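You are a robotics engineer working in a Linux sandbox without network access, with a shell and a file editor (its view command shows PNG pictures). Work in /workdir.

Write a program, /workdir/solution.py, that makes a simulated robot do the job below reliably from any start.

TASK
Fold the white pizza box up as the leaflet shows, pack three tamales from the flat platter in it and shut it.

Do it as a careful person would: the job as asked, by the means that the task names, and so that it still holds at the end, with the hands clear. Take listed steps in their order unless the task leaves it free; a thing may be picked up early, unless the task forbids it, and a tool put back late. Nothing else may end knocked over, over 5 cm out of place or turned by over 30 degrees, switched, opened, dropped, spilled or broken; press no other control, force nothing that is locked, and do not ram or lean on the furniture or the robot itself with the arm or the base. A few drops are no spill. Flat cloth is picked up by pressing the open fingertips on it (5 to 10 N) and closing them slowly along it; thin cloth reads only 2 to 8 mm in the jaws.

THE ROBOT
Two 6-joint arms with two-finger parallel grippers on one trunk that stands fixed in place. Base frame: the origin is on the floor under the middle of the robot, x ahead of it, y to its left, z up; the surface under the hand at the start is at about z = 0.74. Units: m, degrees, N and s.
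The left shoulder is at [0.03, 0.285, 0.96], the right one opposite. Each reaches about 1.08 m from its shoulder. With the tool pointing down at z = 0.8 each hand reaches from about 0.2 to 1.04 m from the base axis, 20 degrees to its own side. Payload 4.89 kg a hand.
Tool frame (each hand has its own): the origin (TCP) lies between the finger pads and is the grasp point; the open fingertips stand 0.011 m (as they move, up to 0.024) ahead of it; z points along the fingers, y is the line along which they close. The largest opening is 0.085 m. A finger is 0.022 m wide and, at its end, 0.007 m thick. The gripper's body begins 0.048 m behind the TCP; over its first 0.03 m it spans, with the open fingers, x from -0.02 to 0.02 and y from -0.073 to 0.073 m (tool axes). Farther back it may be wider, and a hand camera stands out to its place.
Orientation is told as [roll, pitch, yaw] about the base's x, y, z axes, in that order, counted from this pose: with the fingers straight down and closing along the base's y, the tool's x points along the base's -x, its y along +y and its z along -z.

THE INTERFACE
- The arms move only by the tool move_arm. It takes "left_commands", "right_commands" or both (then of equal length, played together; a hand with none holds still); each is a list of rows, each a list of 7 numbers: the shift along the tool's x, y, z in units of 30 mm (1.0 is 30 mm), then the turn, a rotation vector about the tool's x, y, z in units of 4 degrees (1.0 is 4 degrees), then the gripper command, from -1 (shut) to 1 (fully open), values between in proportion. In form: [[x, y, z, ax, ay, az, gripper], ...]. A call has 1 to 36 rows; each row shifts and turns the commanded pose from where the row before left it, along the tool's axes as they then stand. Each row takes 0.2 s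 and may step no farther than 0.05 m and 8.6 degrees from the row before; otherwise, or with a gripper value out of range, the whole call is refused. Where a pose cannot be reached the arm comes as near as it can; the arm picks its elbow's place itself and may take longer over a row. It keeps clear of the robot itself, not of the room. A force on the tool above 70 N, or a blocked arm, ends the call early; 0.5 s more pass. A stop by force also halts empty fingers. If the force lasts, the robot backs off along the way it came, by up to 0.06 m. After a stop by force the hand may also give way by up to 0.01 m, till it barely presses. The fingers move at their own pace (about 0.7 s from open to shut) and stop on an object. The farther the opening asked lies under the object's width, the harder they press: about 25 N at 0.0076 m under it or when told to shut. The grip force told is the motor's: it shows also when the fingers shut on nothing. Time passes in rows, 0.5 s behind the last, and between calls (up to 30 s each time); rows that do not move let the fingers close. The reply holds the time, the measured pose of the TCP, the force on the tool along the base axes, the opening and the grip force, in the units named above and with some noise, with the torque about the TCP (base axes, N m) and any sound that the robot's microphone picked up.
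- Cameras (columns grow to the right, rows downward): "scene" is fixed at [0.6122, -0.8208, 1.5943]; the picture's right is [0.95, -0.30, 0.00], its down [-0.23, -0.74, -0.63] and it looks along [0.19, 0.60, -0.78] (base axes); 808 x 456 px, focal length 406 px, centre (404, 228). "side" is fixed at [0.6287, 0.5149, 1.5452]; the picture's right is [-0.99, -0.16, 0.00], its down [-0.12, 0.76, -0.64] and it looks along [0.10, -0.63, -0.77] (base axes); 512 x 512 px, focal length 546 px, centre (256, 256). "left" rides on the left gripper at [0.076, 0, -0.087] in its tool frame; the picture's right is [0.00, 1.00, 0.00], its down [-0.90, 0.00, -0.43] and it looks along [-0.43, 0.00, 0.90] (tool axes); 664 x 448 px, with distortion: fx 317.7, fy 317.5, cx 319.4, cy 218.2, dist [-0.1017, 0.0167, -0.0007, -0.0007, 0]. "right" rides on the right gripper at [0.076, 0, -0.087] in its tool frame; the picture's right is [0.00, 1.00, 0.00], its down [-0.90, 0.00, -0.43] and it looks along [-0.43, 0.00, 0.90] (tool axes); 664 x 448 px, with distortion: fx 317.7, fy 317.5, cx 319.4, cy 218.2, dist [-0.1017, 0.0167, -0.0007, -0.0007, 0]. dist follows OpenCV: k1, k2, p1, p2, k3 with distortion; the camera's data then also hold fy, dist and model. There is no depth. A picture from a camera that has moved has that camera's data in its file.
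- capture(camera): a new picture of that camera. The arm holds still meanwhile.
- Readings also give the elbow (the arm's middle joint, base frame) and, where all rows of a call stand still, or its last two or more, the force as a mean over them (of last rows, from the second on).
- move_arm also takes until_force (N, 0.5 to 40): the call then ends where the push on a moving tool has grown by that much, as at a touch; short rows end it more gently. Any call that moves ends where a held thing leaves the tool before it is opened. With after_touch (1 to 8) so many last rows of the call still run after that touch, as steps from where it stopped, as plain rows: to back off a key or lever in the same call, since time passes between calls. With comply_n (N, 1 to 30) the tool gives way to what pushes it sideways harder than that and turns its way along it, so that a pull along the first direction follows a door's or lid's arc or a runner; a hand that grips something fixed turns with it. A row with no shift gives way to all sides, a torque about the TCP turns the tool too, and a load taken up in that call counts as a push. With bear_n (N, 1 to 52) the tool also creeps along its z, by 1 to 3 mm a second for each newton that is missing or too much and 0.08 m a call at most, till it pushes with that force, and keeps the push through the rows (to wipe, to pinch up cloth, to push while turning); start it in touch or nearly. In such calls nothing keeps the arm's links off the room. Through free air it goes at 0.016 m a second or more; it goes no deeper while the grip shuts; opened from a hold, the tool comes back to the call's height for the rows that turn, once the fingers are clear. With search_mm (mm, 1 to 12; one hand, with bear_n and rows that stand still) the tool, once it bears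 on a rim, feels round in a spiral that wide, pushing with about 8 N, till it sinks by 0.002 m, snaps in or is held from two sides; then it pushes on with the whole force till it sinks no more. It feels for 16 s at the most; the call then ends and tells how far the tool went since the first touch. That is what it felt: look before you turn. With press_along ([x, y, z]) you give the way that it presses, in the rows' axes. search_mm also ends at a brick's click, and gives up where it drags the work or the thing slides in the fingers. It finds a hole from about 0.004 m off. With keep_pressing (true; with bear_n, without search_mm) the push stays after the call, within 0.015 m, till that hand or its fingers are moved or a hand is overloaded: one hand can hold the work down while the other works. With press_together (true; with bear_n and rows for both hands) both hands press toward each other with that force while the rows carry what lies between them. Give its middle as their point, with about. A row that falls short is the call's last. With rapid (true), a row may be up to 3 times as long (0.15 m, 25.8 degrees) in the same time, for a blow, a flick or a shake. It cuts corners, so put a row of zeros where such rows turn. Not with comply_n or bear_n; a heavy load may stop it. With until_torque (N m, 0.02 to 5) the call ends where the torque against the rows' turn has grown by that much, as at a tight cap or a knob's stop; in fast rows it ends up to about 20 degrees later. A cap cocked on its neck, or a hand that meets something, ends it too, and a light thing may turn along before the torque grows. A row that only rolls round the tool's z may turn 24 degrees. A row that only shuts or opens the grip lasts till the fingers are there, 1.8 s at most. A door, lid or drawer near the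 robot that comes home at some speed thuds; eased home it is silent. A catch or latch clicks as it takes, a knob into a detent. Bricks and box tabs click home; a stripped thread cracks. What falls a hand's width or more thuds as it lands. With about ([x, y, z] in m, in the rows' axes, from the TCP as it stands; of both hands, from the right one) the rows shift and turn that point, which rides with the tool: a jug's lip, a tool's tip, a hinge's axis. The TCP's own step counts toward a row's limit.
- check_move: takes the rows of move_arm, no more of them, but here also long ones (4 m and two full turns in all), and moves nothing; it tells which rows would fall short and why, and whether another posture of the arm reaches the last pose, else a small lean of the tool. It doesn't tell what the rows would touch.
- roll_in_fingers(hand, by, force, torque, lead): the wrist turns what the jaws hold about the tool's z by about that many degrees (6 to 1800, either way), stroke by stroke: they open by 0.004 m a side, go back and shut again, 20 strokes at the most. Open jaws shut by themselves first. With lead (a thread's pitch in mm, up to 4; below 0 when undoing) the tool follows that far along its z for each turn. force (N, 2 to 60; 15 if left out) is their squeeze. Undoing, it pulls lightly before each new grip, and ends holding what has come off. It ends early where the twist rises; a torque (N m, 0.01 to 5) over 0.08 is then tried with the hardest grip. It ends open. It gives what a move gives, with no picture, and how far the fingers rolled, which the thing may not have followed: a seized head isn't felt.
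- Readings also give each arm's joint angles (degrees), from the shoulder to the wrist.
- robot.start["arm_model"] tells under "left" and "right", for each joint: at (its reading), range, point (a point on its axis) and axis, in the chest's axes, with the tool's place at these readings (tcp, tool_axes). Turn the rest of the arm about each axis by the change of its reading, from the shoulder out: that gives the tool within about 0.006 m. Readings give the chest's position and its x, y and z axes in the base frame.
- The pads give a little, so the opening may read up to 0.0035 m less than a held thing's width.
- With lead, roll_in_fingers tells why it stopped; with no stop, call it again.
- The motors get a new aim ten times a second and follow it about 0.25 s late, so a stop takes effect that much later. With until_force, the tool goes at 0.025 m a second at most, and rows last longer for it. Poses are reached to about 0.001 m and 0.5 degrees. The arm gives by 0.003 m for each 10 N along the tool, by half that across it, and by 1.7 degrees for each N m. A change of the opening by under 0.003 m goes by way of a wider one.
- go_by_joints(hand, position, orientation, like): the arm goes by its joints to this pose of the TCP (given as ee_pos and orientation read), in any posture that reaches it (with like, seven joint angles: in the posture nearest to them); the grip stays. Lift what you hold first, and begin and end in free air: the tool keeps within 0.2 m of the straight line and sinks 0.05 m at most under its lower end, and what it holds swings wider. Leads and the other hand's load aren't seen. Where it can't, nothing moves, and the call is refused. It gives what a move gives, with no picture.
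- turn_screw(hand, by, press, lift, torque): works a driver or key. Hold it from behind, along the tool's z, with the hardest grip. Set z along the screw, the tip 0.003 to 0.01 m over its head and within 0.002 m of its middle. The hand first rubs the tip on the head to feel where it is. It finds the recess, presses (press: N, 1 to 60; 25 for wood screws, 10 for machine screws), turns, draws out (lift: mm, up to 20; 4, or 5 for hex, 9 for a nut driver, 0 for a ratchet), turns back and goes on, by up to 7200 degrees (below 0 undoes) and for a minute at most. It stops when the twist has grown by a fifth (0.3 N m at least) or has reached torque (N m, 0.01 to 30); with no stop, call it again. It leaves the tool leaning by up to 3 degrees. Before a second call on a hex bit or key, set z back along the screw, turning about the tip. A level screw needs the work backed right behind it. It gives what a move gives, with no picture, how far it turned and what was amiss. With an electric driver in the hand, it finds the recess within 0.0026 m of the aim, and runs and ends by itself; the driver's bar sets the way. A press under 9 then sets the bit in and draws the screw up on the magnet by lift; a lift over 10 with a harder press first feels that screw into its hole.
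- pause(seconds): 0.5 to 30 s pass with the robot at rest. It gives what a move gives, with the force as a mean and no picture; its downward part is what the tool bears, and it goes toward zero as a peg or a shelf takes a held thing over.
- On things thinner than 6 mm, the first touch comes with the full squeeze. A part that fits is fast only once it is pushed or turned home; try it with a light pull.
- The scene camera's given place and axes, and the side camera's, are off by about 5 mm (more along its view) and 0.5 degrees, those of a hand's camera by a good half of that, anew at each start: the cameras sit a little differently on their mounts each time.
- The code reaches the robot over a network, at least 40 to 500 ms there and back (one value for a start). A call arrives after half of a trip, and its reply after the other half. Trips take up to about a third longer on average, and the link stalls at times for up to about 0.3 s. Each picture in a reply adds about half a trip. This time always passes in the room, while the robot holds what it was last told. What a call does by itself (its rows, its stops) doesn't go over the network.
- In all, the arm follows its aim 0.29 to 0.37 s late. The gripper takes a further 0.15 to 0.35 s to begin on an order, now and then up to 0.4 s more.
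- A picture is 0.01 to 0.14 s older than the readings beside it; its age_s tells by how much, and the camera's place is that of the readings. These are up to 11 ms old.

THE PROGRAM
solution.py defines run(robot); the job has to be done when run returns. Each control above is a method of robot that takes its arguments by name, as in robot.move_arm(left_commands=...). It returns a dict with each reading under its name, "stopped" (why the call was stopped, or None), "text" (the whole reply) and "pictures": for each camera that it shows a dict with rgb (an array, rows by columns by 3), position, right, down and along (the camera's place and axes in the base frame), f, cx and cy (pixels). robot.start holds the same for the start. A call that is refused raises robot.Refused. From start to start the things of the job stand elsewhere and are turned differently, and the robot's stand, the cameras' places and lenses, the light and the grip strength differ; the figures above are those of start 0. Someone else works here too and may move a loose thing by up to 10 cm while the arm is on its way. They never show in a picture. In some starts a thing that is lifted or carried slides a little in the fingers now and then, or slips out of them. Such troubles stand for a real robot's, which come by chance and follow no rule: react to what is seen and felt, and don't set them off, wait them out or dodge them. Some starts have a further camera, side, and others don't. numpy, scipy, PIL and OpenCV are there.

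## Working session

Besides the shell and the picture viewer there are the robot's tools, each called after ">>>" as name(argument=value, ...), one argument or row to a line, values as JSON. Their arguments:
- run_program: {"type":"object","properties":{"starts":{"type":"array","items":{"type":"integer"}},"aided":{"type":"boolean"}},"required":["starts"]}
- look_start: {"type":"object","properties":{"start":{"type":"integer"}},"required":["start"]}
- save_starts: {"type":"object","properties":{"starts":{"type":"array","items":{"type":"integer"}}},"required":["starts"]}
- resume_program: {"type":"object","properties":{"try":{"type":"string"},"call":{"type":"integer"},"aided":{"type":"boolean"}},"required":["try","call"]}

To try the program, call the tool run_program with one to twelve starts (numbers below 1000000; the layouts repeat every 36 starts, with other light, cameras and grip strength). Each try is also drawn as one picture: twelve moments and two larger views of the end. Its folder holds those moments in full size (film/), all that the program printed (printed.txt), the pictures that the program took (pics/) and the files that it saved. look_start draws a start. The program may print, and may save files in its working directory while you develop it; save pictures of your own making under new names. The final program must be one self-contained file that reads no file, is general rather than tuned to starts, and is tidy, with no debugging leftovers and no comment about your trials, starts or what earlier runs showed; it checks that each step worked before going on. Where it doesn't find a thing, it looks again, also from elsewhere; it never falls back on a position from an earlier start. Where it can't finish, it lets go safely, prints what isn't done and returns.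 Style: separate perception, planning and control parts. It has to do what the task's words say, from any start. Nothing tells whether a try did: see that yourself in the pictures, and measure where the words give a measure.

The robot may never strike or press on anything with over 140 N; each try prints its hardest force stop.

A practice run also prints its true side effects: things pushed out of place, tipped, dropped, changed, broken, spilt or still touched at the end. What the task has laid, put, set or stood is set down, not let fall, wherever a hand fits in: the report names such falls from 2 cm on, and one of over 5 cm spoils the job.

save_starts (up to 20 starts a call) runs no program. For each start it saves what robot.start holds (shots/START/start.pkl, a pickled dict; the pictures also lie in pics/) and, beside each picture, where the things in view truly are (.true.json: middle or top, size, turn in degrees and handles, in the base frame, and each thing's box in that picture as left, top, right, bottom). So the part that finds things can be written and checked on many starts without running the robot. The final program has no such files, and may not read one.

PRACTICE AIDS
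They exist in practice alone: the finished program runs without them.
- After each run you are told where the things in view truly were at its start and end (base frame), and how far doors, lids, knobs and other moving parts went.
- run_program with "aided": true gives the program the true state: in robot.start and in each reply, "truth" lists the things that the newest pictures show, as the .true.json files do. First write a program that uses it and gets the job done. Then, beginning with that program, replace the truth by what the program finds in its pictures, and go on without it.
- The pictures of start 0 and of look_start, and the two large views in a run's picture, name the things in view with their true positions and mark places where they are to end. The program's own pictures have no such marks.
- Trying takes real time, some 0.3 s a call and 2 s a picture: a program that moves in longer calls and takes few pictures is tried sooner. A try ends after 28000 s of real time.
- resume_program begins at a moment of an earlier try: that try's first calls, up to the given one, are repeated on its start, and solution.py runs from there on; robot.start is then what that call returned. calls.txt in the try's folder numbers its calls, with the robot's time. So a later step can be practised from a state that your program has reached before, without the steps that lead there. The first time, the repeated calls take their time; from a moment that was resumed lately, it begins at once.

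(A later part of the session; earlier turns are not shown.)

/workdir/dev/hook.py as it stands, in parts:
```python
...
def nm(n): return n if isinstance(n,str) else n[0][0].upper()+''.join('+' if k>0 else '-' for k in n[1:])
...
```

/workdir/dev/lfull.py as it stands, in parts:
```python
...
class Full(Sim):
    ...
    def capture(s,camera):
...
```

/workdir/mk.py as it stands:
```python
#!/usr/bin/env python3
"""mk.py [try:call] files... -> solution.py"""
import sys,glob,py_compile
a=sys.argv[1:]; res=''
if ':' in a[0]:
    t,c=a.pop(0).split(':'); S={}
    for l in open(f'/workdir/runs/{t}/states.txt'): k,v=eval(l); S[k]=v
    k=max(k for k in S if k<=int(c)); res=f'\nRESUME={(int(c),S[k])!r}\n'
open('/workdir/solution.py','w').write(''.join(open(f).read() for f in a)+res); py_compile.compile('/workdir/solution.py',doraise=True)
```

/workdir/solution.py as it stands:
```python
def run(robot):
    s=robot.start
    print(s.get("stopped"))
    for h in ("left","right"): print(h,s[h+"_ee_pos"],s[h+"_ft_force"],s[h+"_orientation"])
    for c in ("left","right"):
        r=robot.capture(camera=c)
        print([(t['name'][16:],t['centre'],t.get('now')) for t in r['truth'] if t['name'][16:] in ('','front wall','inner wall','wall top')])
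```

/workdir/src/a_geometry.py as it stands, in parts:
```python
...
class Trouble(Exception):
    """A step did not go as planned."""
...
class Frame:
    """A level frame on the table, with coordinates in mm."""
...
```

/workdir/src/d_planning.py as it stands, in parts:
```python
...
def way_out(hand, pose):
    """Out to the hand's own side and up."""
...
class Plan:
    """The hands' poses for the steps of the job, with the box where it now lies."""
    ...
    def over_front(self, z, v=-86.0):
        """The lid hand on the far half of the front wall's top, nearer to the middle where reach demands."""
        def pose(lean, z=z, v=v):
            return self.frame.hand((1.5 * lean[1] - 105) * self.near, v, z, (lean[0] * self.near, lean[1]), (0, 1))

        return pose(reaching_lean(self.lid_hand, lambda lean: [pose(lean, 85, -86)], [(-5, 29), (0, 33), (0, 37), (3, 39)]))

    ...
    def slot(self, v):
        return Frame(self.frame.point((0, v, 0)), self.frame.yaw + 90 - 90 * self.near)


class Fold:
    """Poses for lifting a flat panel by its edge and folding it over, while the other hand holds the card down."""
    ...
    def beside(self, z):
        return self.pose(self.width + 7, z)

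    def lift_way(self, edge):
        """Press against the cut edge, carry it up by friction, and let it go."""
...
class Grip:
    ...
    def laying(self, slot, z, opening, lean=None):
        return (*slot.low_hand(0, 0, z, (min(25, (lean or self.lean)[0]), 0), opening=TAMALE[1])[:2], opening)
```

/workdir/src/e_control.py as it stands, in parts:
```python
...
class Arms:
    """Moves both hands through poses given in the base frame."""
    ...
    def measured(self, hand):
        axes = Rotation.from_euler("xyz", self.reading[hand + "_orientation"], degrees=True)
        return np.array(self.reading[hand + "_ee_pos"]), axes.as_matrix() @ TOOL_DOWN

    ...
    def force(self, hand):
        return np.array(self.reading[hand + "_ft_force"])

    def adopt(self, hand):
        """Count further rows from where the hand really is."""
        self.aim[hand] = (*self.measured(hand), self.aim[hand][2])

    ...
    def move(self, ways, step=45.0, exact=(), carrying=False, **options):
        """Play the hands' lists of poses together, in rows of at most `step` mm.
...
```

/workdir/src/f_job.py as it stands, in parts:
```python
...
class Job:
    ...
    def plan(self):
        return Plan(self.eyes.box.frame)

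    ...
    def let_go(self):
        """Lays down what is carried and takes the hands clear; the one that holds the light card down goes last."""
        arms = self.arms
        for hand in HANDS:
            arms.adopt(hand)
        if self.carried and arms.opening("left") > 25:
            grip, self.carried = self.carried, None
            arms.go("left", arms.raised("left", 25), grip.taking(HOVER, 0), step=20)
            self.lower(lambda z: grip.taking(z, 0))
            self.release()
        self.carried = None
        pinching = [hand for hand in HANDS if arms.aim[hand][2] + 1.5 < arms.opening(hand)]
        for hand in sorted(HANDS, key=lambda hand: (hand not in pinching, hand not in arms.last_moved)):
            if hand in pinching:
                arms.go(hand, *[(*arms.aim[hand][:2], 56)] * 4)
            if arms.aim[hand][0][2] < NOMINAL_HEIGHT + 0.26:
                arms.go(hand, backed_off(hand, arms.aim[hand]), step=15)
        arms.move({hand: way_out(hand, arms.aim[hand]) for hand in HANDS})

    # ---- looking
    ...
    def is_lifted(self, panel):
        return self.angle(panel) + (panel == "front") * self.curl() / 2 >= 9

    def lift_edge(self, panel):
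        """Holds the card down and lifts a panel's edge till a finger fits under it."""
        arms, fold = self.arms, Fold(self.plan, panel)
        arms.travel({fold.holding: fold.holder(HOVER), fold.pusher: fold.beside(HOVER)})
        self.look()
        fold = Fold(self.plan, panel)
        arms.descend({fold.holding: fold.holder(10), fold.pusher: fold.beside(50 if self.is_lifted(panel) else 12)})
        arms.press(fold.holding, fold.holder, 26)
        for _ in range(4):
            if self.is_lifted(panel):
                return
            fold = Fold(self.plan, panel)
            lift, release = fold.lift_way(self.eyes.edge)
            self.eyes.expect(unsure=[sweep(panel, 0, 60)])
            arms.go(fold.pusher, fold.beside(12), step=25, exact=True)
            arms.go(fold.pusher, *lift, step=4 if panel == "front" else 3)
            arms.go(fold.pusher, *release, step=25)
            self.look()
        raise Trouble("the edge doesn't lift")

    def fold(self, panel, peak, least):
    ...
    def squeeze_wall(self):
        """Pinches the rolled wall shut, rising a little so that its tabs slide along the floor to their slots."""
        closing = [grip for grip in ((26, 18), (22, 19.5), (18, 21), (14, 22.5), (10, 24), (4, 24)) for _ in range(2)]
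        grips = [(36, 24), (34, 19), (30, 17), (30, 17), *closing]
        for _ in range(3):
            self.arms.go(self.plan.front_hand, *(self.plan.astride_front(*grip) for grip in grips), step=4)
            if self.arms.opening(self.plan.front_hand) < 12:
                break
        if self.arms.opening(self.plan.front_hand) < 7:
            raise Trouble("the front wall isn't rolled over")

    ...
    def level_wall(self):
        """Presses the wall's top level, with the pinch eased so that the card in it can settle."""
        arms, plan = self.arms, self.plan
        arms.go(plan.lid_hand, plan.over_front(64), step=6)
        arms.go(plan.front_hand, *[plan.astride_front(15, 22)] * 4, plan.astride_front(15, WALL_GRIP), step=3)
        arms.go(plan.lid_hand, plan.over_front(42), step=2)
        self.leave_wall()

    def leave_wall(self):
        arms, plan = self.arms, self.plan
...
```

```bash
cd /workdir && python3 - <<'E'
import glob,collections
C=collections.Counter()
for t in sorted(glob.glob('runs/03[49]_*')+glob.glob('runs/040_*')):
    L=[l.split() for l in open(t+'/calls.txt')]
    g=[];cur=[];p=0
    for l in L:
        if l[3]=='capture':
            if cur: g.append(cur); cur=[]
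        else: cur.append((l[3][0],float(l[1])-p))
        p=float(l[1])
    s=''
    for c in g:
        d=[x[1] for x in c]; 
        if any(x[0]=='p' for x in c): s+='P'
        elif len(c)>12: s+='W'
        elif len(c)<=8 and len(c)>=3 and 5.7<d[-2]<7.2 and d[-1]<2.6 and d[-3]<3.5: s+='l'
        elif 4<=len(c)<=9 and 7.4<d[-3]<9.2: s+='f'
        else: s+='.'
    print(t[5:],s[:s.rfind('l')+3])
E
cat > /tmp/exp.py <<'E'


def run(robot):
    arms = Arms(robot)
    def tr():
        r = robot.capture(camera="left")
        return [(t['name'][16:], t['centre'], t.get('now')) for t in r['truth'] if t['name'] in ('white pizza box', 'white pizza box front wall', 'white pizza box inner wall')]
    frame = Frame([0.668, -0.167, 0.74], 179.5)
    d = arms.measured("left")[0] - Fold(Plan(frame), "front").beside(12)[0]
    print("offset", (d * 1000).round(1))
    fold = Fold(Plan(Frame(frame.origin + d, frame.yaw)), "front")
    lift, release = fold.lift_way(0.566)
    for part in (lift[:1], lift[1:3], lift[3:5], lift[5:7], lift[7:]):
        arms.go("left", *part, step=4)
        print((arms.measured("left")[0] * 1000).round(1), (arms.aim["left"][0] * 1000).round(1), arms.force("left"), arms.force("right"), tr())
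E
./mk.py src/[a-e]*.py /tmp/exp.py
```

```text
034_start1008 .......lP...lP.P.P.P.P.ff.W.lP.lP.lP.
034_start1045 .......lP...lP.P.P.P.P.ff.W.lP.lP.lP.
034_start1082 .......l.lP...lP.P.P.P.P.f.W.lP.lP.lP.
034_start1119 .........lP...lP.P.P.P.P.ff.W.lP.lP.lP.
034_start1156 ........P...lP.P.P.P.P.ff.W.lP.lP.lP.
034_start1193 .......lP...lP.P.P.P.P.ff.W.lP.lP.lP.
034_start1230 .......lP...lP.P.P.P.P.ff.W.lP.lP.lP.
034_start1267 .......lP...lP.P.P.P.P.f.W.lP.lP.lP.
034_start1304 .....l.....lP...lP.P.P.P.P.f.W.lP.lP.lP.
034_start1341 ...........lP...lP.P.P.P.P.ff.W.lP.lP.lP.
034_start1378 .......lP...lP.P.P.P.P.f.W.lP.lP.lP.
034_start1415 .......lP...lP.P.P.P.P.f.W.lP.lP.lP.
039_start1452 .........lP...lP.P.P.P.P.ff.W.lP.lP.lP.
039_start1489 .......lP.lP.P.P.P.P.f.W.lP.lP.lP.
039_start1526 .......lP...lP.P.P.P.P.ff.W.lP.lP.lP.
039_start1563 .......lP...lP.P.P.P.P.f.W.lP.lP.lP.
039_start1600 .......lP...lP.P.P.P.P.fff.W.lP.lP.lP.
039_start1637 .......lP...lP.P.P.P.P.ff.W.lP.lP.lP.
039_start1674 .......lP...lP.P.P.P.P.ff.W.lP.lP.lP.
039_start1711 .......lP...lP.P.P.P.P.f.W.lP.lP.lP.
039_start1748 .......lP...lP.P.P.P.P.ff.W.lP.lP.lP.
039_start1785 .......lP...lP.P.P.P.P.ff.W.lP.lP.lP.
039_start1822 .......lP...lP.P.P.P.P.f.W.lP.lP.lP.
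039_start1859 .....l.....lP...lP.P.P.P.P.ff.W.lP.lP.lP.
040_start1896 .......lP...lP.P.P.P.P.ff.W.lP.lP.lP.
040_start1933 .......lP...lP.P.P.P.P.f.W.lP.lP.lP.
040_start1970 .......lP...lP.P.P.P.P.ff.W.lP.lP.lP.
040_start2007 .......lP...lP.P.P.P.P.ff.W.lP.lP.lP.
040_start2044 .......lP...lP.P.P.P.P.f.W.lP.lP.lP.
040_start2081 .....lP...lP.P.P.P.P.ff.W.lP.lP.lP.
040_start2118 .....l.lP...lP.P.P.P.P.ff.W.lP.lP.lP.
040_start2155 .......lP...lP.P.P.P.P.ff.W.lP.lP.lP.
040_start2192 .......lP...lP.P.P.P.P.ff.W.lP.lP.lP.
040_start2229 .......lP...lP.P.P.P.P.ffff.....W.lP.lP.lP.
040_start2266 .......lP...lP.P.P.P.P.ff.W.lP.lP.lP.
040_start2303 .....l.lP...lP.P.P.P.P.ff.W.lP.lP.lP.
```

>>> resume_program(
  try="040_start2229",
  call=131,
  aided=true,
)

```text
start 2229: the program ran to its end; ended at 245 s after 10 calls; force stops 0; side effects: tamale box is still touched; picture: runs/046_start2229/film.png
truly, at the start (base frame, m): white pizza box middle [0.74, -0.155, 0.741], turned -178.0 degrees; tamale middle [0.783, 0.27, 0.759], turned -125.0 degrees; white pizza box inside top [0.74, -0.157, 0.743], turned -178.0 degrees; tamale middle [0.901, 0.178, 0.759], turned -124.0 degrees; tamale middle [0.842, 0.224, 0.759], turned -130.0 degrees; white pizza box right side middle [0.627, -0.158, 0.741], turned to 0.0 degrees (shut 90.0, open 0.0); white pizza box right back ear middle [0.631, -0.276, 0.741], turned to 0.0 degrees (shut 90.0, open 0.0); white pizza box right front ear middle [0.624, -0.041, 0.741], turned to -0.0 degrees (shut 90.0, open 0.0); white pizza box right lid wing middle [0.644, -0.392, 0.741], turned to 0.0 degrees (shut 90.0, open 0.0); white pizza box back wall middle [0.743, -0.273, 0.741], turned to -0.0 degrees (shut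 90.0, open 0.0); flat platter middle [0.842, 0.224, 0.744], turned -128.0 degrees; white pizza box front wall middle [0.737, -0.037, 0.741], turned to -0.0 degrees (shut 90.0, open 0.0); white pizza box wall top middle [0.737, -0.007, 0.741], turned to -0.0 degrees (shut 90.0, open 0.0); white pizza box lid middle [0.746, -0.386, 0.741], turned to 0.0 degrees (shut 90.0, open 0.0); white pizza box inner wall middle [0.736, 0.022, 0.741], turned to -0.0 degrees (shut 90.0, open 0.0); white pizza box left side middle [0.854, -0.152, 0.741], turned to 0.0 degrees (shut 90.0, open 0.0)
truly, at the end (base frame, m): white pizza box middle [0.67, -0.168, 0.741], turned 179.0 degrees; tamale middle [0.783, 0.27, 0.759], turned -125.0 degrees; white pizza box inside top [0.67, -0.17, 0.743], turned 179.0 degrees; tamale middle [0.901, 0.178, 0.759], turned -124.0 degrees; tamale middle [0.842, 0.224, 0.759], turned -130.0 degrees; white pizza box right back ear middle [0.609, -0.254, 0.77], turned to 93.2 degrees (shut 90.0, open 0.0); white pizza box left back ear middle [0.73, -0.256, 0.771], turned to 90.8 degrees (shut 90.0, open 0.0); white pizza box right side middle [0.581, -0.167, 0.768], turned to 85.6 degrees (shut 90.0, open 0.0); white pizza box left side middle [0.76, -0.169, 0.768], turned to 82.8 degrees (shut 90.0, open 0.0); white pizza box back wall middle [0.668, -0.286, 0.741], turned to 0.1 degrees (shut 90.0, open 0.0); white pizza box inner wall middle [0.672, 0.01, 0.742], turned to -1.6 degrees (shut 90.0, open 0.0); white pizza box wall top middle [0.671, -0.02, 0.742], turned to 1.4 degrees (shut 90.0, open 0.0); white pizza box front wall middle [0.671, -0.05, 0.742], turned to 0.1 degrees (shut 90.0, open 0.0); white pizza box right front ear middle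 [0.611, -0.082, 0.77], turned to 94.6 degrees (shut 90.0, open 0.0); white pizza box left front ear middle [0.731, -0.08, 0.771], turned to 89.2 degrees (shut 90.0, open 0.0); white pizza box lid middle [0.667, -0.399, 0.742], turned to -0.1 degrees (shut 90.0, open 0.0)
truly, parts that move: white pizza box right side turns from 90 (shut) to 0 (open) degrees: 0 at the start, 0 to 85.6 on the way, 85.6 at the end; white pizza box right back ear turns from 90 (shut) to 0 (open) degrees: 0 at the start, 0 to 93.2 on the way, 93.2 at the end; white pizza box right front ear turns from 90 (shut) to 0 (open) degrees: -0 at the start, -0 to 94.6 on the way, 94.6 at the end; white pizza box right lid wing turns from 90 (shut) to 0 (open) degrees: 0 at the start, 0 to 0 on the way, 0 at the end; white pizza box back wall turns from 90 (shut) to 0 (open) degrees: -0 at the start, -0 to 0.1 on the way, 0.1 at the end; white pizza box front wall turns from 90 (shut) to 0 (open) degrees: -0 at the start, -0 to 7.4 on the way, 0.1 at the end; white pizza box wall top turns from 90 (shut) to 0 (open) degrees: -0 at the start, -0 to 12.6 on the way, 1.4 at the end; white pizza box lid turns from 90 (shut) to 0 (open) degrees: 0 at the start, -0.1 to 0 on the way, -0.1 at the end
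offset [-0.7 -0.1  0.7]
[668.4  50.  763.9] [669.2  50.5 762.4] [-0.4 -0.3  0.6] [-7.7 -2.5 24.5] [('', [0.668, -0.167, 0.741], None), ('inner wall', [0.67, 0.011, 0.742], -0.0), ('front wall', [0.67, -0.048, 0.742], 0.0)]
[670.1  45.5 764. ] [669.1  41.  762.4] [-1.6 14.2  5.5] [-6.  -4.2 23. ] [('', [0.669, -0.167, 0.741], None), ('inner wall', [0.671, 0.01, 0.742], -0.0), ('front wall', [0.671, -0.049, 0.742], -0.0)]
[670.2  44.2 775.6] [669.1  40.3 774.8] [ 2.  12.9  0.8] [-5.4 -6.  23.3] [('', [0.67, -0.168, 0.741], None), ('inner wall', [0.672, 0.009, 0.749], 3.5), ('front wall', [0.671, -0.05, 0.743], 2.4)]
[670.2  36.8 800.2] [669.   34.5 798.9] [1.9 9.7 2.2] [-4.6 -5.6 23.2] [('', [0.67, -0.168, 0.741], None), ('inner wall', [0.672, 0.005, 0.765], 11.9), ('front wall', [0.671, -0.05, 0.745], 7.4)]
[668.4  -3.  848. ] [668.7  -2.5 847.8] [-0.2  0.9  0.2] [-3.8 -5.3 23.7] [('', [0.67, -0.168, 0.741], None), ('inner wall', [0.672, 0.01, 0.742], -1.6), ('front wall', [0.671, -0.05, 0.742], 0.1)]
```

```bash
cd /workdir && python3 - <<'E'
p='src/f_job.py'; s=open(p).read()
def rep(a,b):
    global s
    assert s.count(a)==1,(a,s.count(a)); s=s.replace(a,b)
rep('''        arms = self.arms
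        for hand in HANDS:
            arms.adopt(hand)
        if self.carried and''','''        arms = self.arms
        if self.carried and''')
rep('''        arms.move({hand: way_out(hand, arms.aim[hand]) for hand in HANDS})
''','''        arms.move({hand: way_out(hand, arms.aim[hand]) for hand in HANDS}, exact=HANDS)
''')
rep('''        for _ in range(4):
            if self.is_lifted(panel):
                return
            fold = Fold''','''        for _ in range(6):
            if self.is_lifted(panel):
                break
            fold = Fold''')
rep('''        raise Trouble("the edge doesn't lift")
''','''        if not self.is_lifted(panel):
            raise Trouble("the edge doesn't lift")
''')
rep('''        for _ in range(3):
            self.squeeze_wall()''','''        for _ in range(6):
            self.squeeze_wall()''')
rep('''        arms.go(plan.lid_hand, plan.over_front(42), step=2)
''','''        arms.go(plan.lid_hand, plan.over_front(42), step=2)
        missing = (28 - arms.force(plan.lid_hand)[2]) / arms.STIFFNESS
        arms.go(plan.lid_hand, plan.over_front(42 - np.clip(missing, 0, 7)), step=2)
''')
open(p,'w').write(s)
E
diff -r src old/src_039; ./mk.py src/*.py dev/hook.py; python3 -c "print([29+36*k for k in (70,71,72)], 2229%36, 1600%36, 1341%36)"
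```

```text
diff -r src/f_job.py old/src_039/f_job.py
76a77,78
>         for hand in HANDS:
>             arms.adopt(hand)
89c91
<         arms.move({hand: way_out(hand, arms.aim[hand]) for hand in HANDS}, exact=HANDS)
---
>         arms.move({hand: way_out(hand, arms.aim[hand]) for hand in HANDS})
213c215
<         for _ in range(6):
---
>         for _ in range(4):
215c217
<                 break
---
>                 return
223,224c225
<         if not self.is_lifted(panel):
<             raise Trouble("the edge doesn't lift")
---
>         raise Trouble("the edge doesn't lift")
314c315
<         for _ in range(6):
---
>         for _ in range(3):
332,333d332
<         missing = (28 - arms.force(plan.lid_hand)[2]) / arms.STIFFNESS
<         arms.go(plan.lid_hand, plan.over_front(42 - np.clip(missing, 0, 7)), step=2)
[2549, 2585, 2621] 33 16 9
```

>>> run_program(
  starts=[2081,2549,2585,2229],
  aided=true,
)

```text
start 2081: the program ran to its end; ended at 701 s after 343 calls; force stops 0; side effects: none; picture: runs/047_start2081/film.png
truly, at the start (base frame, m): white pizza box middle [0.753, -0.199, 0.741], turned 0.0 degrees; tamale middle [0.956, 0.241, 0.759], turned 88.0 degrees; white pizza box inside top [0.753, -0.197, 0.743], turned 0.0 degrees; tamale middle [0.881, 0.248, 0.759], turned 83.0 degrees; tamale middle [0.806, 0.256, 0.759], turned 89.0 degrees; white pizza box left side middle [0.64, -0.199, 0.741], turned to -0.0 degrees (shut 90.0, open 0.0); white pizza box left front ear middle [0.64, -0.316, 0.741], turned to -0.0 degrees (shut 90.0, open 0.0); white pizza box left back ear middle [0.641, -0.081, 0.741], turned to 0.0 degrees (shut 90.0, open 0.0); white pizza box lid flap middle [0.755, 0.141, 0.741],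 turned to 0.0 degrees (shut 90.0, open 0.0); white pizza box front wall middle [0.753, -0.317, 0.741], turned to -0.0 degrees (shut 90.0, open 0.0); white pizza box wall top middle [0.753, -0.347, 0.741], turned to -0.0 degrees (shut 90.0, open 0.0); flat platter middle [0.881, 0.248, 0.744], turned 85.0 degrees; white pizza box back wall middle [0.754, -0.081, 0.741], turned to -0.0 degrees (shut 90.0, open 0.0); white pizza box inner wall middle [0.753, -0.377, 0.741], turned to -0.0 degrees (shut 90.0, open 0.0); white pizza box left lid wing middle [0.652, 0.036, 0.741], turned to 0.0 degrees (shut 90.0, open 0.0); white pizza box lid middle [0.754, 0.032, 0.741], turned to 0.0 degrees (shut 90.0, open 0.0)
truly, at the end (base frame, m): white pizza box middle [0.716, -0.234, 0.741], turned 0.0 degrees; tamale middle [0.713, -0.281, 0.754], turned 179.0 degrees; white pizza box inside top [0.716, -0.233, 0.743], turned 0.0 degrees; tamale middle [0.717, -0.228, 0.754], turned -180.0 degrees; tamale middle [0.714, -0.175, 0.754], turned 179.0 degrees; white pizza box wall top middle [0.716, -0.323, 0.795], turned to 87.6 degrees (shut 90.0, open 0.0); white pizza box left front ear middle [0.658, -0.322, 0.768], turned to 89.6 degrees (shut 90.0, open 0.0); white pizza box front wall middle [0.716, -0.326, 0.768], turned to 89.5 degrees (shut 90.0, open 0.0); white pizza box inner wall middle [0.716, -0.319, 0.769], turned to 91.6 degrees (shut 90.0, open 0.0); white pizza box lid flap middle [0.716, -0.314, 0.768], turned to 86.0 degrees (shut 90.0, open 0.0); white pizza box lid middle [0.716, -0.227, 0.792], turned to 93.8 degrees (shut 90.0, open 0.0); white pizza box right front ear middle [0.773, -0.323, 0.768], turned to 89.6 degrees (shut 90.0, open 0.0);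 white pizza box left lid wing middle [0.635, -0.23, 0.771], turned to 92.7 degrees (shut 90.0, open 0.0); white pizza box left side middle [0.629, -0.234, 0.768], turned to 89.7 degrees (shut 90.0, open 0.0); white pizza box right lid wing middle [0.797, -0.23, 0.771], turned to 93.7 degrees (shut 90.0, open 0.0); white pizza box right side middle [0.803, -0.235, 0.768], turned to 89.5 degrees (shut 90.0, open 0.0)
truly, parts that move: white pizza box left side turns from 90 (shut) to 0 (open) degrees: -0 at the start, -0 to 154.7 on the way, 89.7 at the end; white pizza box left front ear turns from 90 (shut) to 0 (open) degrees: -0 at the start, -57.8 to 159.7 on the way, 89.6 at the end; white pizza box left back ear turns from 90 (shut) to 0 (open) degrees: 0 at the start, -57.8 to 159.5 on the way, 89.5 at the end; white pizza box lid flap turns from 90 (shut) to 0 (open) degrees: 0 at the start, 0 to 104.5 on the way, 86 at the end; white pizza box front wall turns from 90 (shut) to 0 (open) degrees: -0 at the start, -0 to 90 on the way, 89.5 at the end; white pizza box wall top turns from 90 (shut) to 0 (open) degrees: -0 at the start, -0 to 91.9 on the way, 87.6 at the end; white pizza box back wall turns from 90 (shut) to 0 (open) degrees: -0 at the start, -2.1 to 90.5 on the way, 87.7 at the end; white pizza box inner wall turns from 90 (shut) to 0 (open) degrees: -0 at the start, -1.6 to 109.5 on the way, 91.6 at the end
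The box is folded, packed and shut.

start 2549: the program ran to its end; ended at 662 s after 330 calls; force stops 0; side effects: none; picture: runs/047_start2549/film.png
truly, at the start (base frame, m): white pizza box middle [0.753, -0.199, 0.741], turned 0.0 degrees; tamale middle [0.956, 0.241, 0.759], turned 88.0 degrees; white pizza box inside top [0.753, -0.197, 0.743], turned 0.0 degrees; tamale middle [0.881, 0.248, 0.759], turned 83.0 degrees; tamale middle [0.806, 0.256, 0.759], turned 89.0 degrees; white pizza box left side middle [0.64, -0.199, 0.741], turned to -0.0 degrees (shut 90.0, open 0.0); white pizza box left back ear middle [0.641, -0.081, 0.741], turned to 0.0 degrees (shut 90.0, open 0.0); white pizza box left front ear middle [0.64, -0.316, 0.741], turned to -0.0 degrees (shut 90.0, open 0.0); white pizza box back wall middle [0.754, -0.081, 0.741], turned to -0.0 degrees (shut 90.0, open 0.0); white pizza box front wall middle [0.753, -0.317, 0.741], turned to -0.0 degrees (shut 90.0, open 0.0); white pizza box wall top middle [0.753, -0.347, 0.741], turned to -0.0 degrees (shut 90.0, open 0.0); white pizza box inner wall middle [0.753, -0.377, 0.741], turned to -0.0 degrees (shut 90.0, open 0.0); flat platter middle [0.881, 0.248, 0.744], turned 85.0 degrees; white pizza box lid flap middle [0.755, 0.141, 0.741], turned to 0.0 degrees (shut 90.0, open 0.0); white pizza box left lid wing middle [0.652, 0.036, 0.741], turned to 0.0 degrees (shut 90.0, open 0.0); white pizza box right side middle [0.867, -0.199, 0.741], turned to 0.0 degrees (shut 90.0, open 0.0)
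truly, at the end (base frame, m): white pizza box middle [0.712, -0.234, 0.741], turned -1.0 degrees; tamale middle [0.709, -0.282, 0.754], turned 178.0 degrees; white pizza box inside top [0.712, -0.233, 0.743], turned -1.0 degrees; tamale middle [0.71, -0.234, 0.754], turned 178.0 degrees; tamale middle [0.712, -0.175, 0.754], turned 179.0 degrees; white pizza box wall top middle [0.71, -0.323, 0.795], turned to 87.5 degrees (shut 90.0, open 0.0); white pizza box left front ear middle [0.653, -0.322, 0.768], turned to 89.6 degrees (shut 90.0, open 0.0); white pizza box front wall middle [0.71, -0.326, 0.768], turned to 89.5 degrees (shut 90.0, open 0.0); white pizza box inner wall middle [0.71, -0.319, 0.769], turned to 91.7 degrees (shut 90.0, open 0.0); white pizza box lid flap middle [0.71, -0.315, 0.767], turned to 86.1 degrees (shut 90.0, open 0.0); white pizza box lid middle [0.712, -0.227, 0.792], turned to 93.7 degrees (shut 90.0, open 0.0); white pizza box right front ear middle [0.768, -0.324, 0.768], turned to 89.6 degrees (shut 90.0, open 0.0); white pizza box left lid wing middle [0.63, -0.229, 0.771], turned to 91.5 degrees (shut 90.0, open 0.0); white pizza box left side middle [0.625, -0.233, 0.768], turned to 89.5 degrees (shut 90.0, open 0.0); white pizza box right lid wing middle [0.793, -0.232, 0.771], turned to 93.0 degrees (shut 90.0, open 0.0); white pizza box right side middle [0.798, -0.236, 0.768], turned to 89.5 degrees (shut 90.0, open 0.0)
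truly, parts that move: white pizza box left side turns from 90 (shut) to 0 (open) degrees: -0 at the start, -0 to 153.8 on the way, 89.5 at the end; white pizza box left back ear turns from 90 (shut) to 0 (open) degrees: 0 at the start, -54.7 to 159.1 on the way, 90 at the end; white pizza box left front ear turns from 90 (shut) to 0 (open) degrees: -0 at the start, -54.8 to 159.9 on the way, 89.6 at the end; white pizza box back wall turns from 90 (shut) to 0 (open) degrees: -0 at the start, -2.2 to 90.5 on the way, 88 at the end; white pizza box front wall turns from 90 (shut) to 0 (open) degrees: -0 at the start, -0 to 90.1 on the way, 89.5 at the end; white pizza box wall top turns from 90 (shut) to 0 (open) degrees: -0 at the start, -0 to 97.3 on the way, 87.5 at the end; white pizza box inner wall turns from 90 (shut) to 0 (open) degrees: -0 at the start, -1.5 to 109.3 on the way, 91.7 at the end; white pizza box lid flap turns from 90 (shut) to 0 (open) degrees: 0 at the start, 0 to 106.1 on the way, 86.1 at the end
The box is folded, packed and shut.

start 2585: the program ran to its end; ended at 670 s after 327 calls; force stops 0; side effects: none; picture: runs/047_start2585/film.png
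truly, at the start (base frame, m): white pizza box middle [0.753, -0.199, 0.741], turned 0.0 degrees; tamale middle [0.956, 0.241, 0.759], turned 88.0 degrees; white pizza box inside top [0.753, -0.197, 0.743], turned 0.0 degrees; tamale middle [0.881, 0.248, 0.759], turned 83.0 degrees; tamale middle [0.806, 0.256, 0.759], turned 89.0 degrees; white pizza box left front ear middle [0.64, -0.316, 0.741], turned to -0.0 degrees (shut 90.0, open 0.0); white pizza box left side middle [0.64, -0.199, 0.741], turned to -0.0 degrees (shut 90.0, open 0.0); white pizza box left back ear middle [0.641, -0.081, 0.741], turned to 0.0 degrees (shut 90.0, open 0.0); white pizza box front wall middle [0.753, -0.317, 0.741], turned to -0.0 degrees (shut 90.0, open 0.0); white pizza box wall top middle [0.753, -0.347, 0.741], turned to -0.0 degrees (shut 90.0, open 0.0); white pizza box inner wall middle [0.753, -0.377, 0.741], turned to -0.0 degrees (shut 90.0, open 0.0); white pizza box back wall middle [0.754, -0.081, 0.741], turned to -0.0 degrees (shut 90.0, open 0.0); white pizza box lid flap middle [0.755, 0.141, 0.741], turned to 0.0 degrees (shut 90.0, open 0.0); white pizza box left lid wing middle [0.652, 0.036, 0.741], turned to 0.0 degrees (shut 90.0, open 0.0)
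truly, at the end (base frame, m): white pizza box middle [0.72, -0.23, 0.741], turned 1.0 degrees; tamale middle [0.72, -0.281, 0.754], turned 180.0 degrees; white pizza box inside top [0.72, -0.228, 0.743], turned 1.0 degrees; tamale middle [0.72, -0.226, 0.754], turned -180.0 degrees; tamale middle [0.719, -0.171, 0.754], turned -179.0 degrees; white pizza box wall top middle [0.72, -0.319, 0.795], turned to 87.9 degrees (shut 90.0, open 0.0); white pizza box left front ear middle [0.663, -0.319, 0.768], turned to 89.6 degrees (shut 90.0, open 0.0); white pizza box front wall middle [0.72, -0.322, 0.768], turned to 89.5 degrees (shut 90.0, open 0.0); white pizza box inner wall middle [0.72, -0.315, 0.769], turned to 91.4 degrees (shut 90.0, open 0.0); white pizza box lid flap middle [0.72, -0.31, 0.767], turned to 85.9 degrees (shut 90.0, open 0.0); white pizza box lid middle [0.719, -0.223, 0.792], turned to 93.9 degrees (shut 90.0, open 0.0); white pizza box right front ear middle [0.778, -0.318, 0.768], turned to 89.6 degrees (shut 90.0, open 0.0); white pizza box left lid wing middle [0.638, -0.227, 0.771], turned to 92.6 degrees (shut 90.0, open 0.0); white pizza box left side middle [0.633, -0.231, 0.768], turned to 89.8 degrees (shut 90.0, open 0.0); white pizza box right lid wing middle [0.801, -0.225, 0.771], turned to 91.6 degrees (shut 90.0, open 0.0); white pizza box right side middle [0.806, -0.229, 0.768], turned to 89.5 degrees (shut 90.0, open 0.0)
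truly, parts that move: white pizza box left front ear turns from 90 (shut) to 0 (open) degrees: -0 at the start, -62.2 to 158.8 on the way, 89.6 at the end; white pizza box left side turns from 90 (shut) to 0 (open) degrees: -0 at the start, -0 to 156 on the way, 89.8 at the end; white pizza box left back ear turns from 90 (shut) to 0 (open) degrees: 0 at the start, -62.1 to 159 on the way, 89.5 at the end; white pizza box front wall turns from 90 (shut) to 0 (open) degrees: -0 at the start, -0 to 90 on the way, 89.5 at the end; white pizza box wall top turns from 90 (shut) to 0 (open) degrees: -0 at the start, -0 to 97.2 on the way, 87.9 at the end; white pizza box inner wall turns from 90 (shut) to 0 (open) degrees: -0 at the start, -1.6 to 109.5 on the way, 91.4 at the end; white pizza box back wall turns from 90 (shut) to 0 (open) degrees: -0 at the start, -2.3 to 90.5 on the way, 87.7 at the end; white pizza box lid flap turns from 90 (shut) to 0 (open) degrees: 0 at the start, 0 to 105.9 on the way, 85.9 at the end
The box is folded, packed and shut.

start 2229: the program ran to its end; ended at 646 s after 330 calls; force stops 0; side effects: none; picture: runs/047_start2229/film.png
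truly, at the start (base frame, m): white pizza box middle [0.74, -0.155, 0.741], turned -178.0 degrees; tamale middle [0.783, 0.27, 0.759], turned -125.0 degrees; white pizza box inside top [0.74, -0.157, 0.743], turned -178.0 degrees; tamale middle [0.901, 0.178, 0.759], turned -124.0 degrees; tamale middle [0.842, 0.224, 0.759], turned -130.0 degrees; white pizza box right side middle [0.627, -0.158, 0.741], turned to 0.0 degrees (shut 90.0, open 0.0); white pizza box right back ear middle [0.631, -0.276, 0.741], turned to 0.0 degrees (shut 90.0, open 0.0); white pizza box right front ear middle [0.624, -0.041, 0.741], turned to -0.0 degrees (shut 90.0, open 0.0); white pizza box right lid wing middle [0.644, -0.392, 0.741], turned to 0.0 degrees (shut 90.0, open 0.0); white pizza box back wall middle [0.743, -0.273, 0.741], turned to -0.0 degrees (shut 90.0, open 0.0); flat platter middle [0.842, 0.224, 0.744], turned -128.0 degrees; white pizza box front wall middle [0.737, -0.037, 0.741], turned to -0.0 degrees (shut 90.0, open 0.0); white pizza box wall top middle [0.737, -0.007, 0.741], turned to -0.0 degrees (shut 90.0, open 0.0); white pizza box lid middle [0.746, -0.386, 0.741], turned to 0.0 degrees (shut 90.0, open 0.0); white pizza box inner wall middle [0.736, 0.022, 0.741], turned to -0.0 degrees (shut 90.0, open 0.0); white pizza box left side middle [0.854, -0.152, 0.741], turned to 0.0 degrees (shut 90.0, open 0.0)
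truly, at the end (base frame, m): white pizza box middle [0.671, -0.089, 0.741], turned 179.0 degrees; tamale middle [0.675, -0.038, 0.754], turned 178.0 degrees; white pizza box inside top [0.671, -0.09, 0.743], turned 179.0 degrees; tamale middle [0.668, -0.088, 0.754], turned -180.0 degrees; tamale middle [0.67, -0.147, 0.754], turned 179.0 degrees; white pizza box wall top middle [0.672, 0.0, 0.795], turned to 89.5 degrees (shut 90.0, open 0.0); white pizza box back wall middle [0.67, -0.181, 0.768], turned to 87.7 degrees (shut 90.0, open 0.0); white pizza box right back ear middle [0.612, -0.176, 0.768], turned to 89.5 degrees (shut 90.0, open 0.0); white pizza box left back ear middle [0.727, -0.178, 0.768], turned to 89.5 degrees (shut 90.0, open 0.0); white pizza box front wall middle [0.672, 0.003, 0.768], turned to 89.5 degrees (shut 90.0, open 0.0); white pizza box inner wall middle [0.672, -0.004, 0.768], turned to 89.7 degrees (shut 90.0, open 0.0); white pizza box right front ear middle [0.615, 0.0, 0.768], turned to 89.6 degrees (shut 90.0, open 0.0); white pizza box lid flap middle [0.672, -0.009, 0.767], turned to 85.7 degrees (shut 90.0, open 0.0); white pizza box left front ear middle [0.73, -0.001, 0.768], turned to 89.6 degrees (shut 90.0, open 0.0); white pizza box lid middle [0.671, -0.096, 0.792], turned to 94.1 degrees (shut 90.0, open 0.0); white pizza box right lid wing middle [0.59, -0.092, 0.771], turned to 92.0 degrees (shut 90.0, open 0.0)
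truly, parts that move: white pizza box right side turns from 90 (shut) to 0 (open) degrees: 0 at the start, 0 to 154.2 on the way, 89.6 at the end; white pizza box right back ear turns from 90 (shut) to 0 (open) degrees: 0 at the start, -56.1 to 159.6 on the way, 89.5 at the end; white pizza box right front ear turns from 90 (shut) to 0 (open) degrees: -0 at the start, -56.1 to 160.3 on the way, 89.6 at the end; white pizza box right lid wing turns from 90 (shut) to 0 (open) degrees: 0 at the start, 0 to 161.4 on the way, 92 at the end; white pizza box back wall turns from 90 (shut) to 0 (open) degrees: -0 at the start, -1 to 90.5 on the way, 87.7 at the end; white pizza box front wall turns from 90 (shut) to 0 (open) degrees: -0 at the start, -0 to 90.1 on the way, 89.5 at the end; white pizza box wall top turns from 90 (shut) to 0 (open) degrees: -0 at the start, -0 to 97.3 on the way, 89.5 at the end; white pizza box lid turns from 90 (shut) to 0 (open) degrees: 0 at the start, -1.5 to 94.1 on the way, 94.1 at the end
The box is folded, packed and shut.
```

```bash
cd /workdir && for t in runs/047_*; do echo $t; grep -E "click|TROUBLE|locking|near wing" $t/log.txt | cut -c1-100; tail -3 $t/moves.txt | cut -c1-90; done
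cat > dev/faults.py <<'E'


# ---- injected faults (development only)
FIRED=set()
def once(key):
    if key not in FIRED:
        FIRED.add(key); raise Trouble('injected '+key)
_le=Job.lift_edge
def le(s,panel):
    _le(s,panel)
    if panel in ('front','flap') or panel==('side',s.plan.near): once('lift '+nm(panel))
Job.lift_edge=le
_sq=Job.squeeze_wall
def sq(s): _sq(s); once('squeeze')
Job.squeeze_wall=sq
_lay=Job.lay
def lay(s,grip,v):
    if 'lay' not in FIRED: s.arms.go("left", grip.laying(s.plan.slot(v), HOVER, 0), step=25, carrying=True); once('lay')
    _lay(s,grip,v)
Job.lay=lay
_rl=Job.raise_lid
def rl(s): _rl(s); once('raise')
Job.raise_lid=rl
_pl=Job.press_lid
def pl(s): once('tuck'); _pl(s)
Job.press_lid=pl
E
./mk.py src/*.py dev/hook.py dev/faults.py
```

```text
runs/047_start2081
#123 231s == locking the front wall
#171 340s {'heard': 'click, click'}
#182 362s == folding up the near wing
#339 691s L[699, -118, 1001] F[0, 0, 0] o85.3 R[700, -360, 1001] F[1, 1, -1] o85.3 716,-23
#342 699s L[658, 149, 1082] F[0, 0, -1] o85.3 R[660, -360, 1081] F[0, 0, 0] o85.3 716,-234
#343 701s L[660, 150, 1081] F[0, 0, 0] o85.3 R[660, -360, 1081] F[0, 0, 0] o85.3 716,-234,
runs/047_start2229
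#119 211s == locking the front wall
#159 300s {'heard': 'click, click'}
#170 318s == folding up the near wing
#326 637s L[700, 36, 1003] F[0, 0, 0] o84.8 R[700, -200, 998] F[0, 1, 0] o84.8 671,-89,179
#329 645s L[660, 149, 1079] F[0, 0, 2] o84.8 R[660, -300, 1079] F[1, 0, -1] o84.8 671,-89,
#330 646s L[660, 149, 1079] F[0, 0, 0] o84.8 R[660, -300, 1081] F[0, 0, 0] o84.8 671,-89,1
runs/047_start2549
#122 223s == locking the front wall
#157 304s {'heard': 'click, click'}
#168 326s == folding up the near wing
#326 653s L[698, -120, 998] F[0, 0, 0] o84.9 R[702, -364, 1001] F[0, 0, 1] o84.9 712,-234,
#329 660s L[658, 148, 1080] F[0, 0, 0] o84.9 R[662, -363, 1080] F[-1, 0, 1] o84.9 712,-234
#330 662s L[660, 150, 1080] F[0, 0, 1] o84.9 R[660, -363, 1081] F[-1, 1, -1] o84.9 712,-23
runs/047_start2585
#112 208s == locking the front wall
#157 314s {'heard': 'click, click'}
#168 336s == folding up the near wing
#323 658s L[701, -115, 1001] F[0, 0, 1] o85.5 R[700, -358, 1000] F[-1, 1, 0] o85.2 720,-23
#324 662s L[701, -116, 1001] F[0, 0, 0] o85.5 R[700, -358, 1000] F[0, 0, 0] o85.2 720,-230
#327 670s L[660, 149, 1080] F[0, 0, 0] o85.5 R[660, -358, 1080] F[-1, -1, 0] o85.2 719,-23
```

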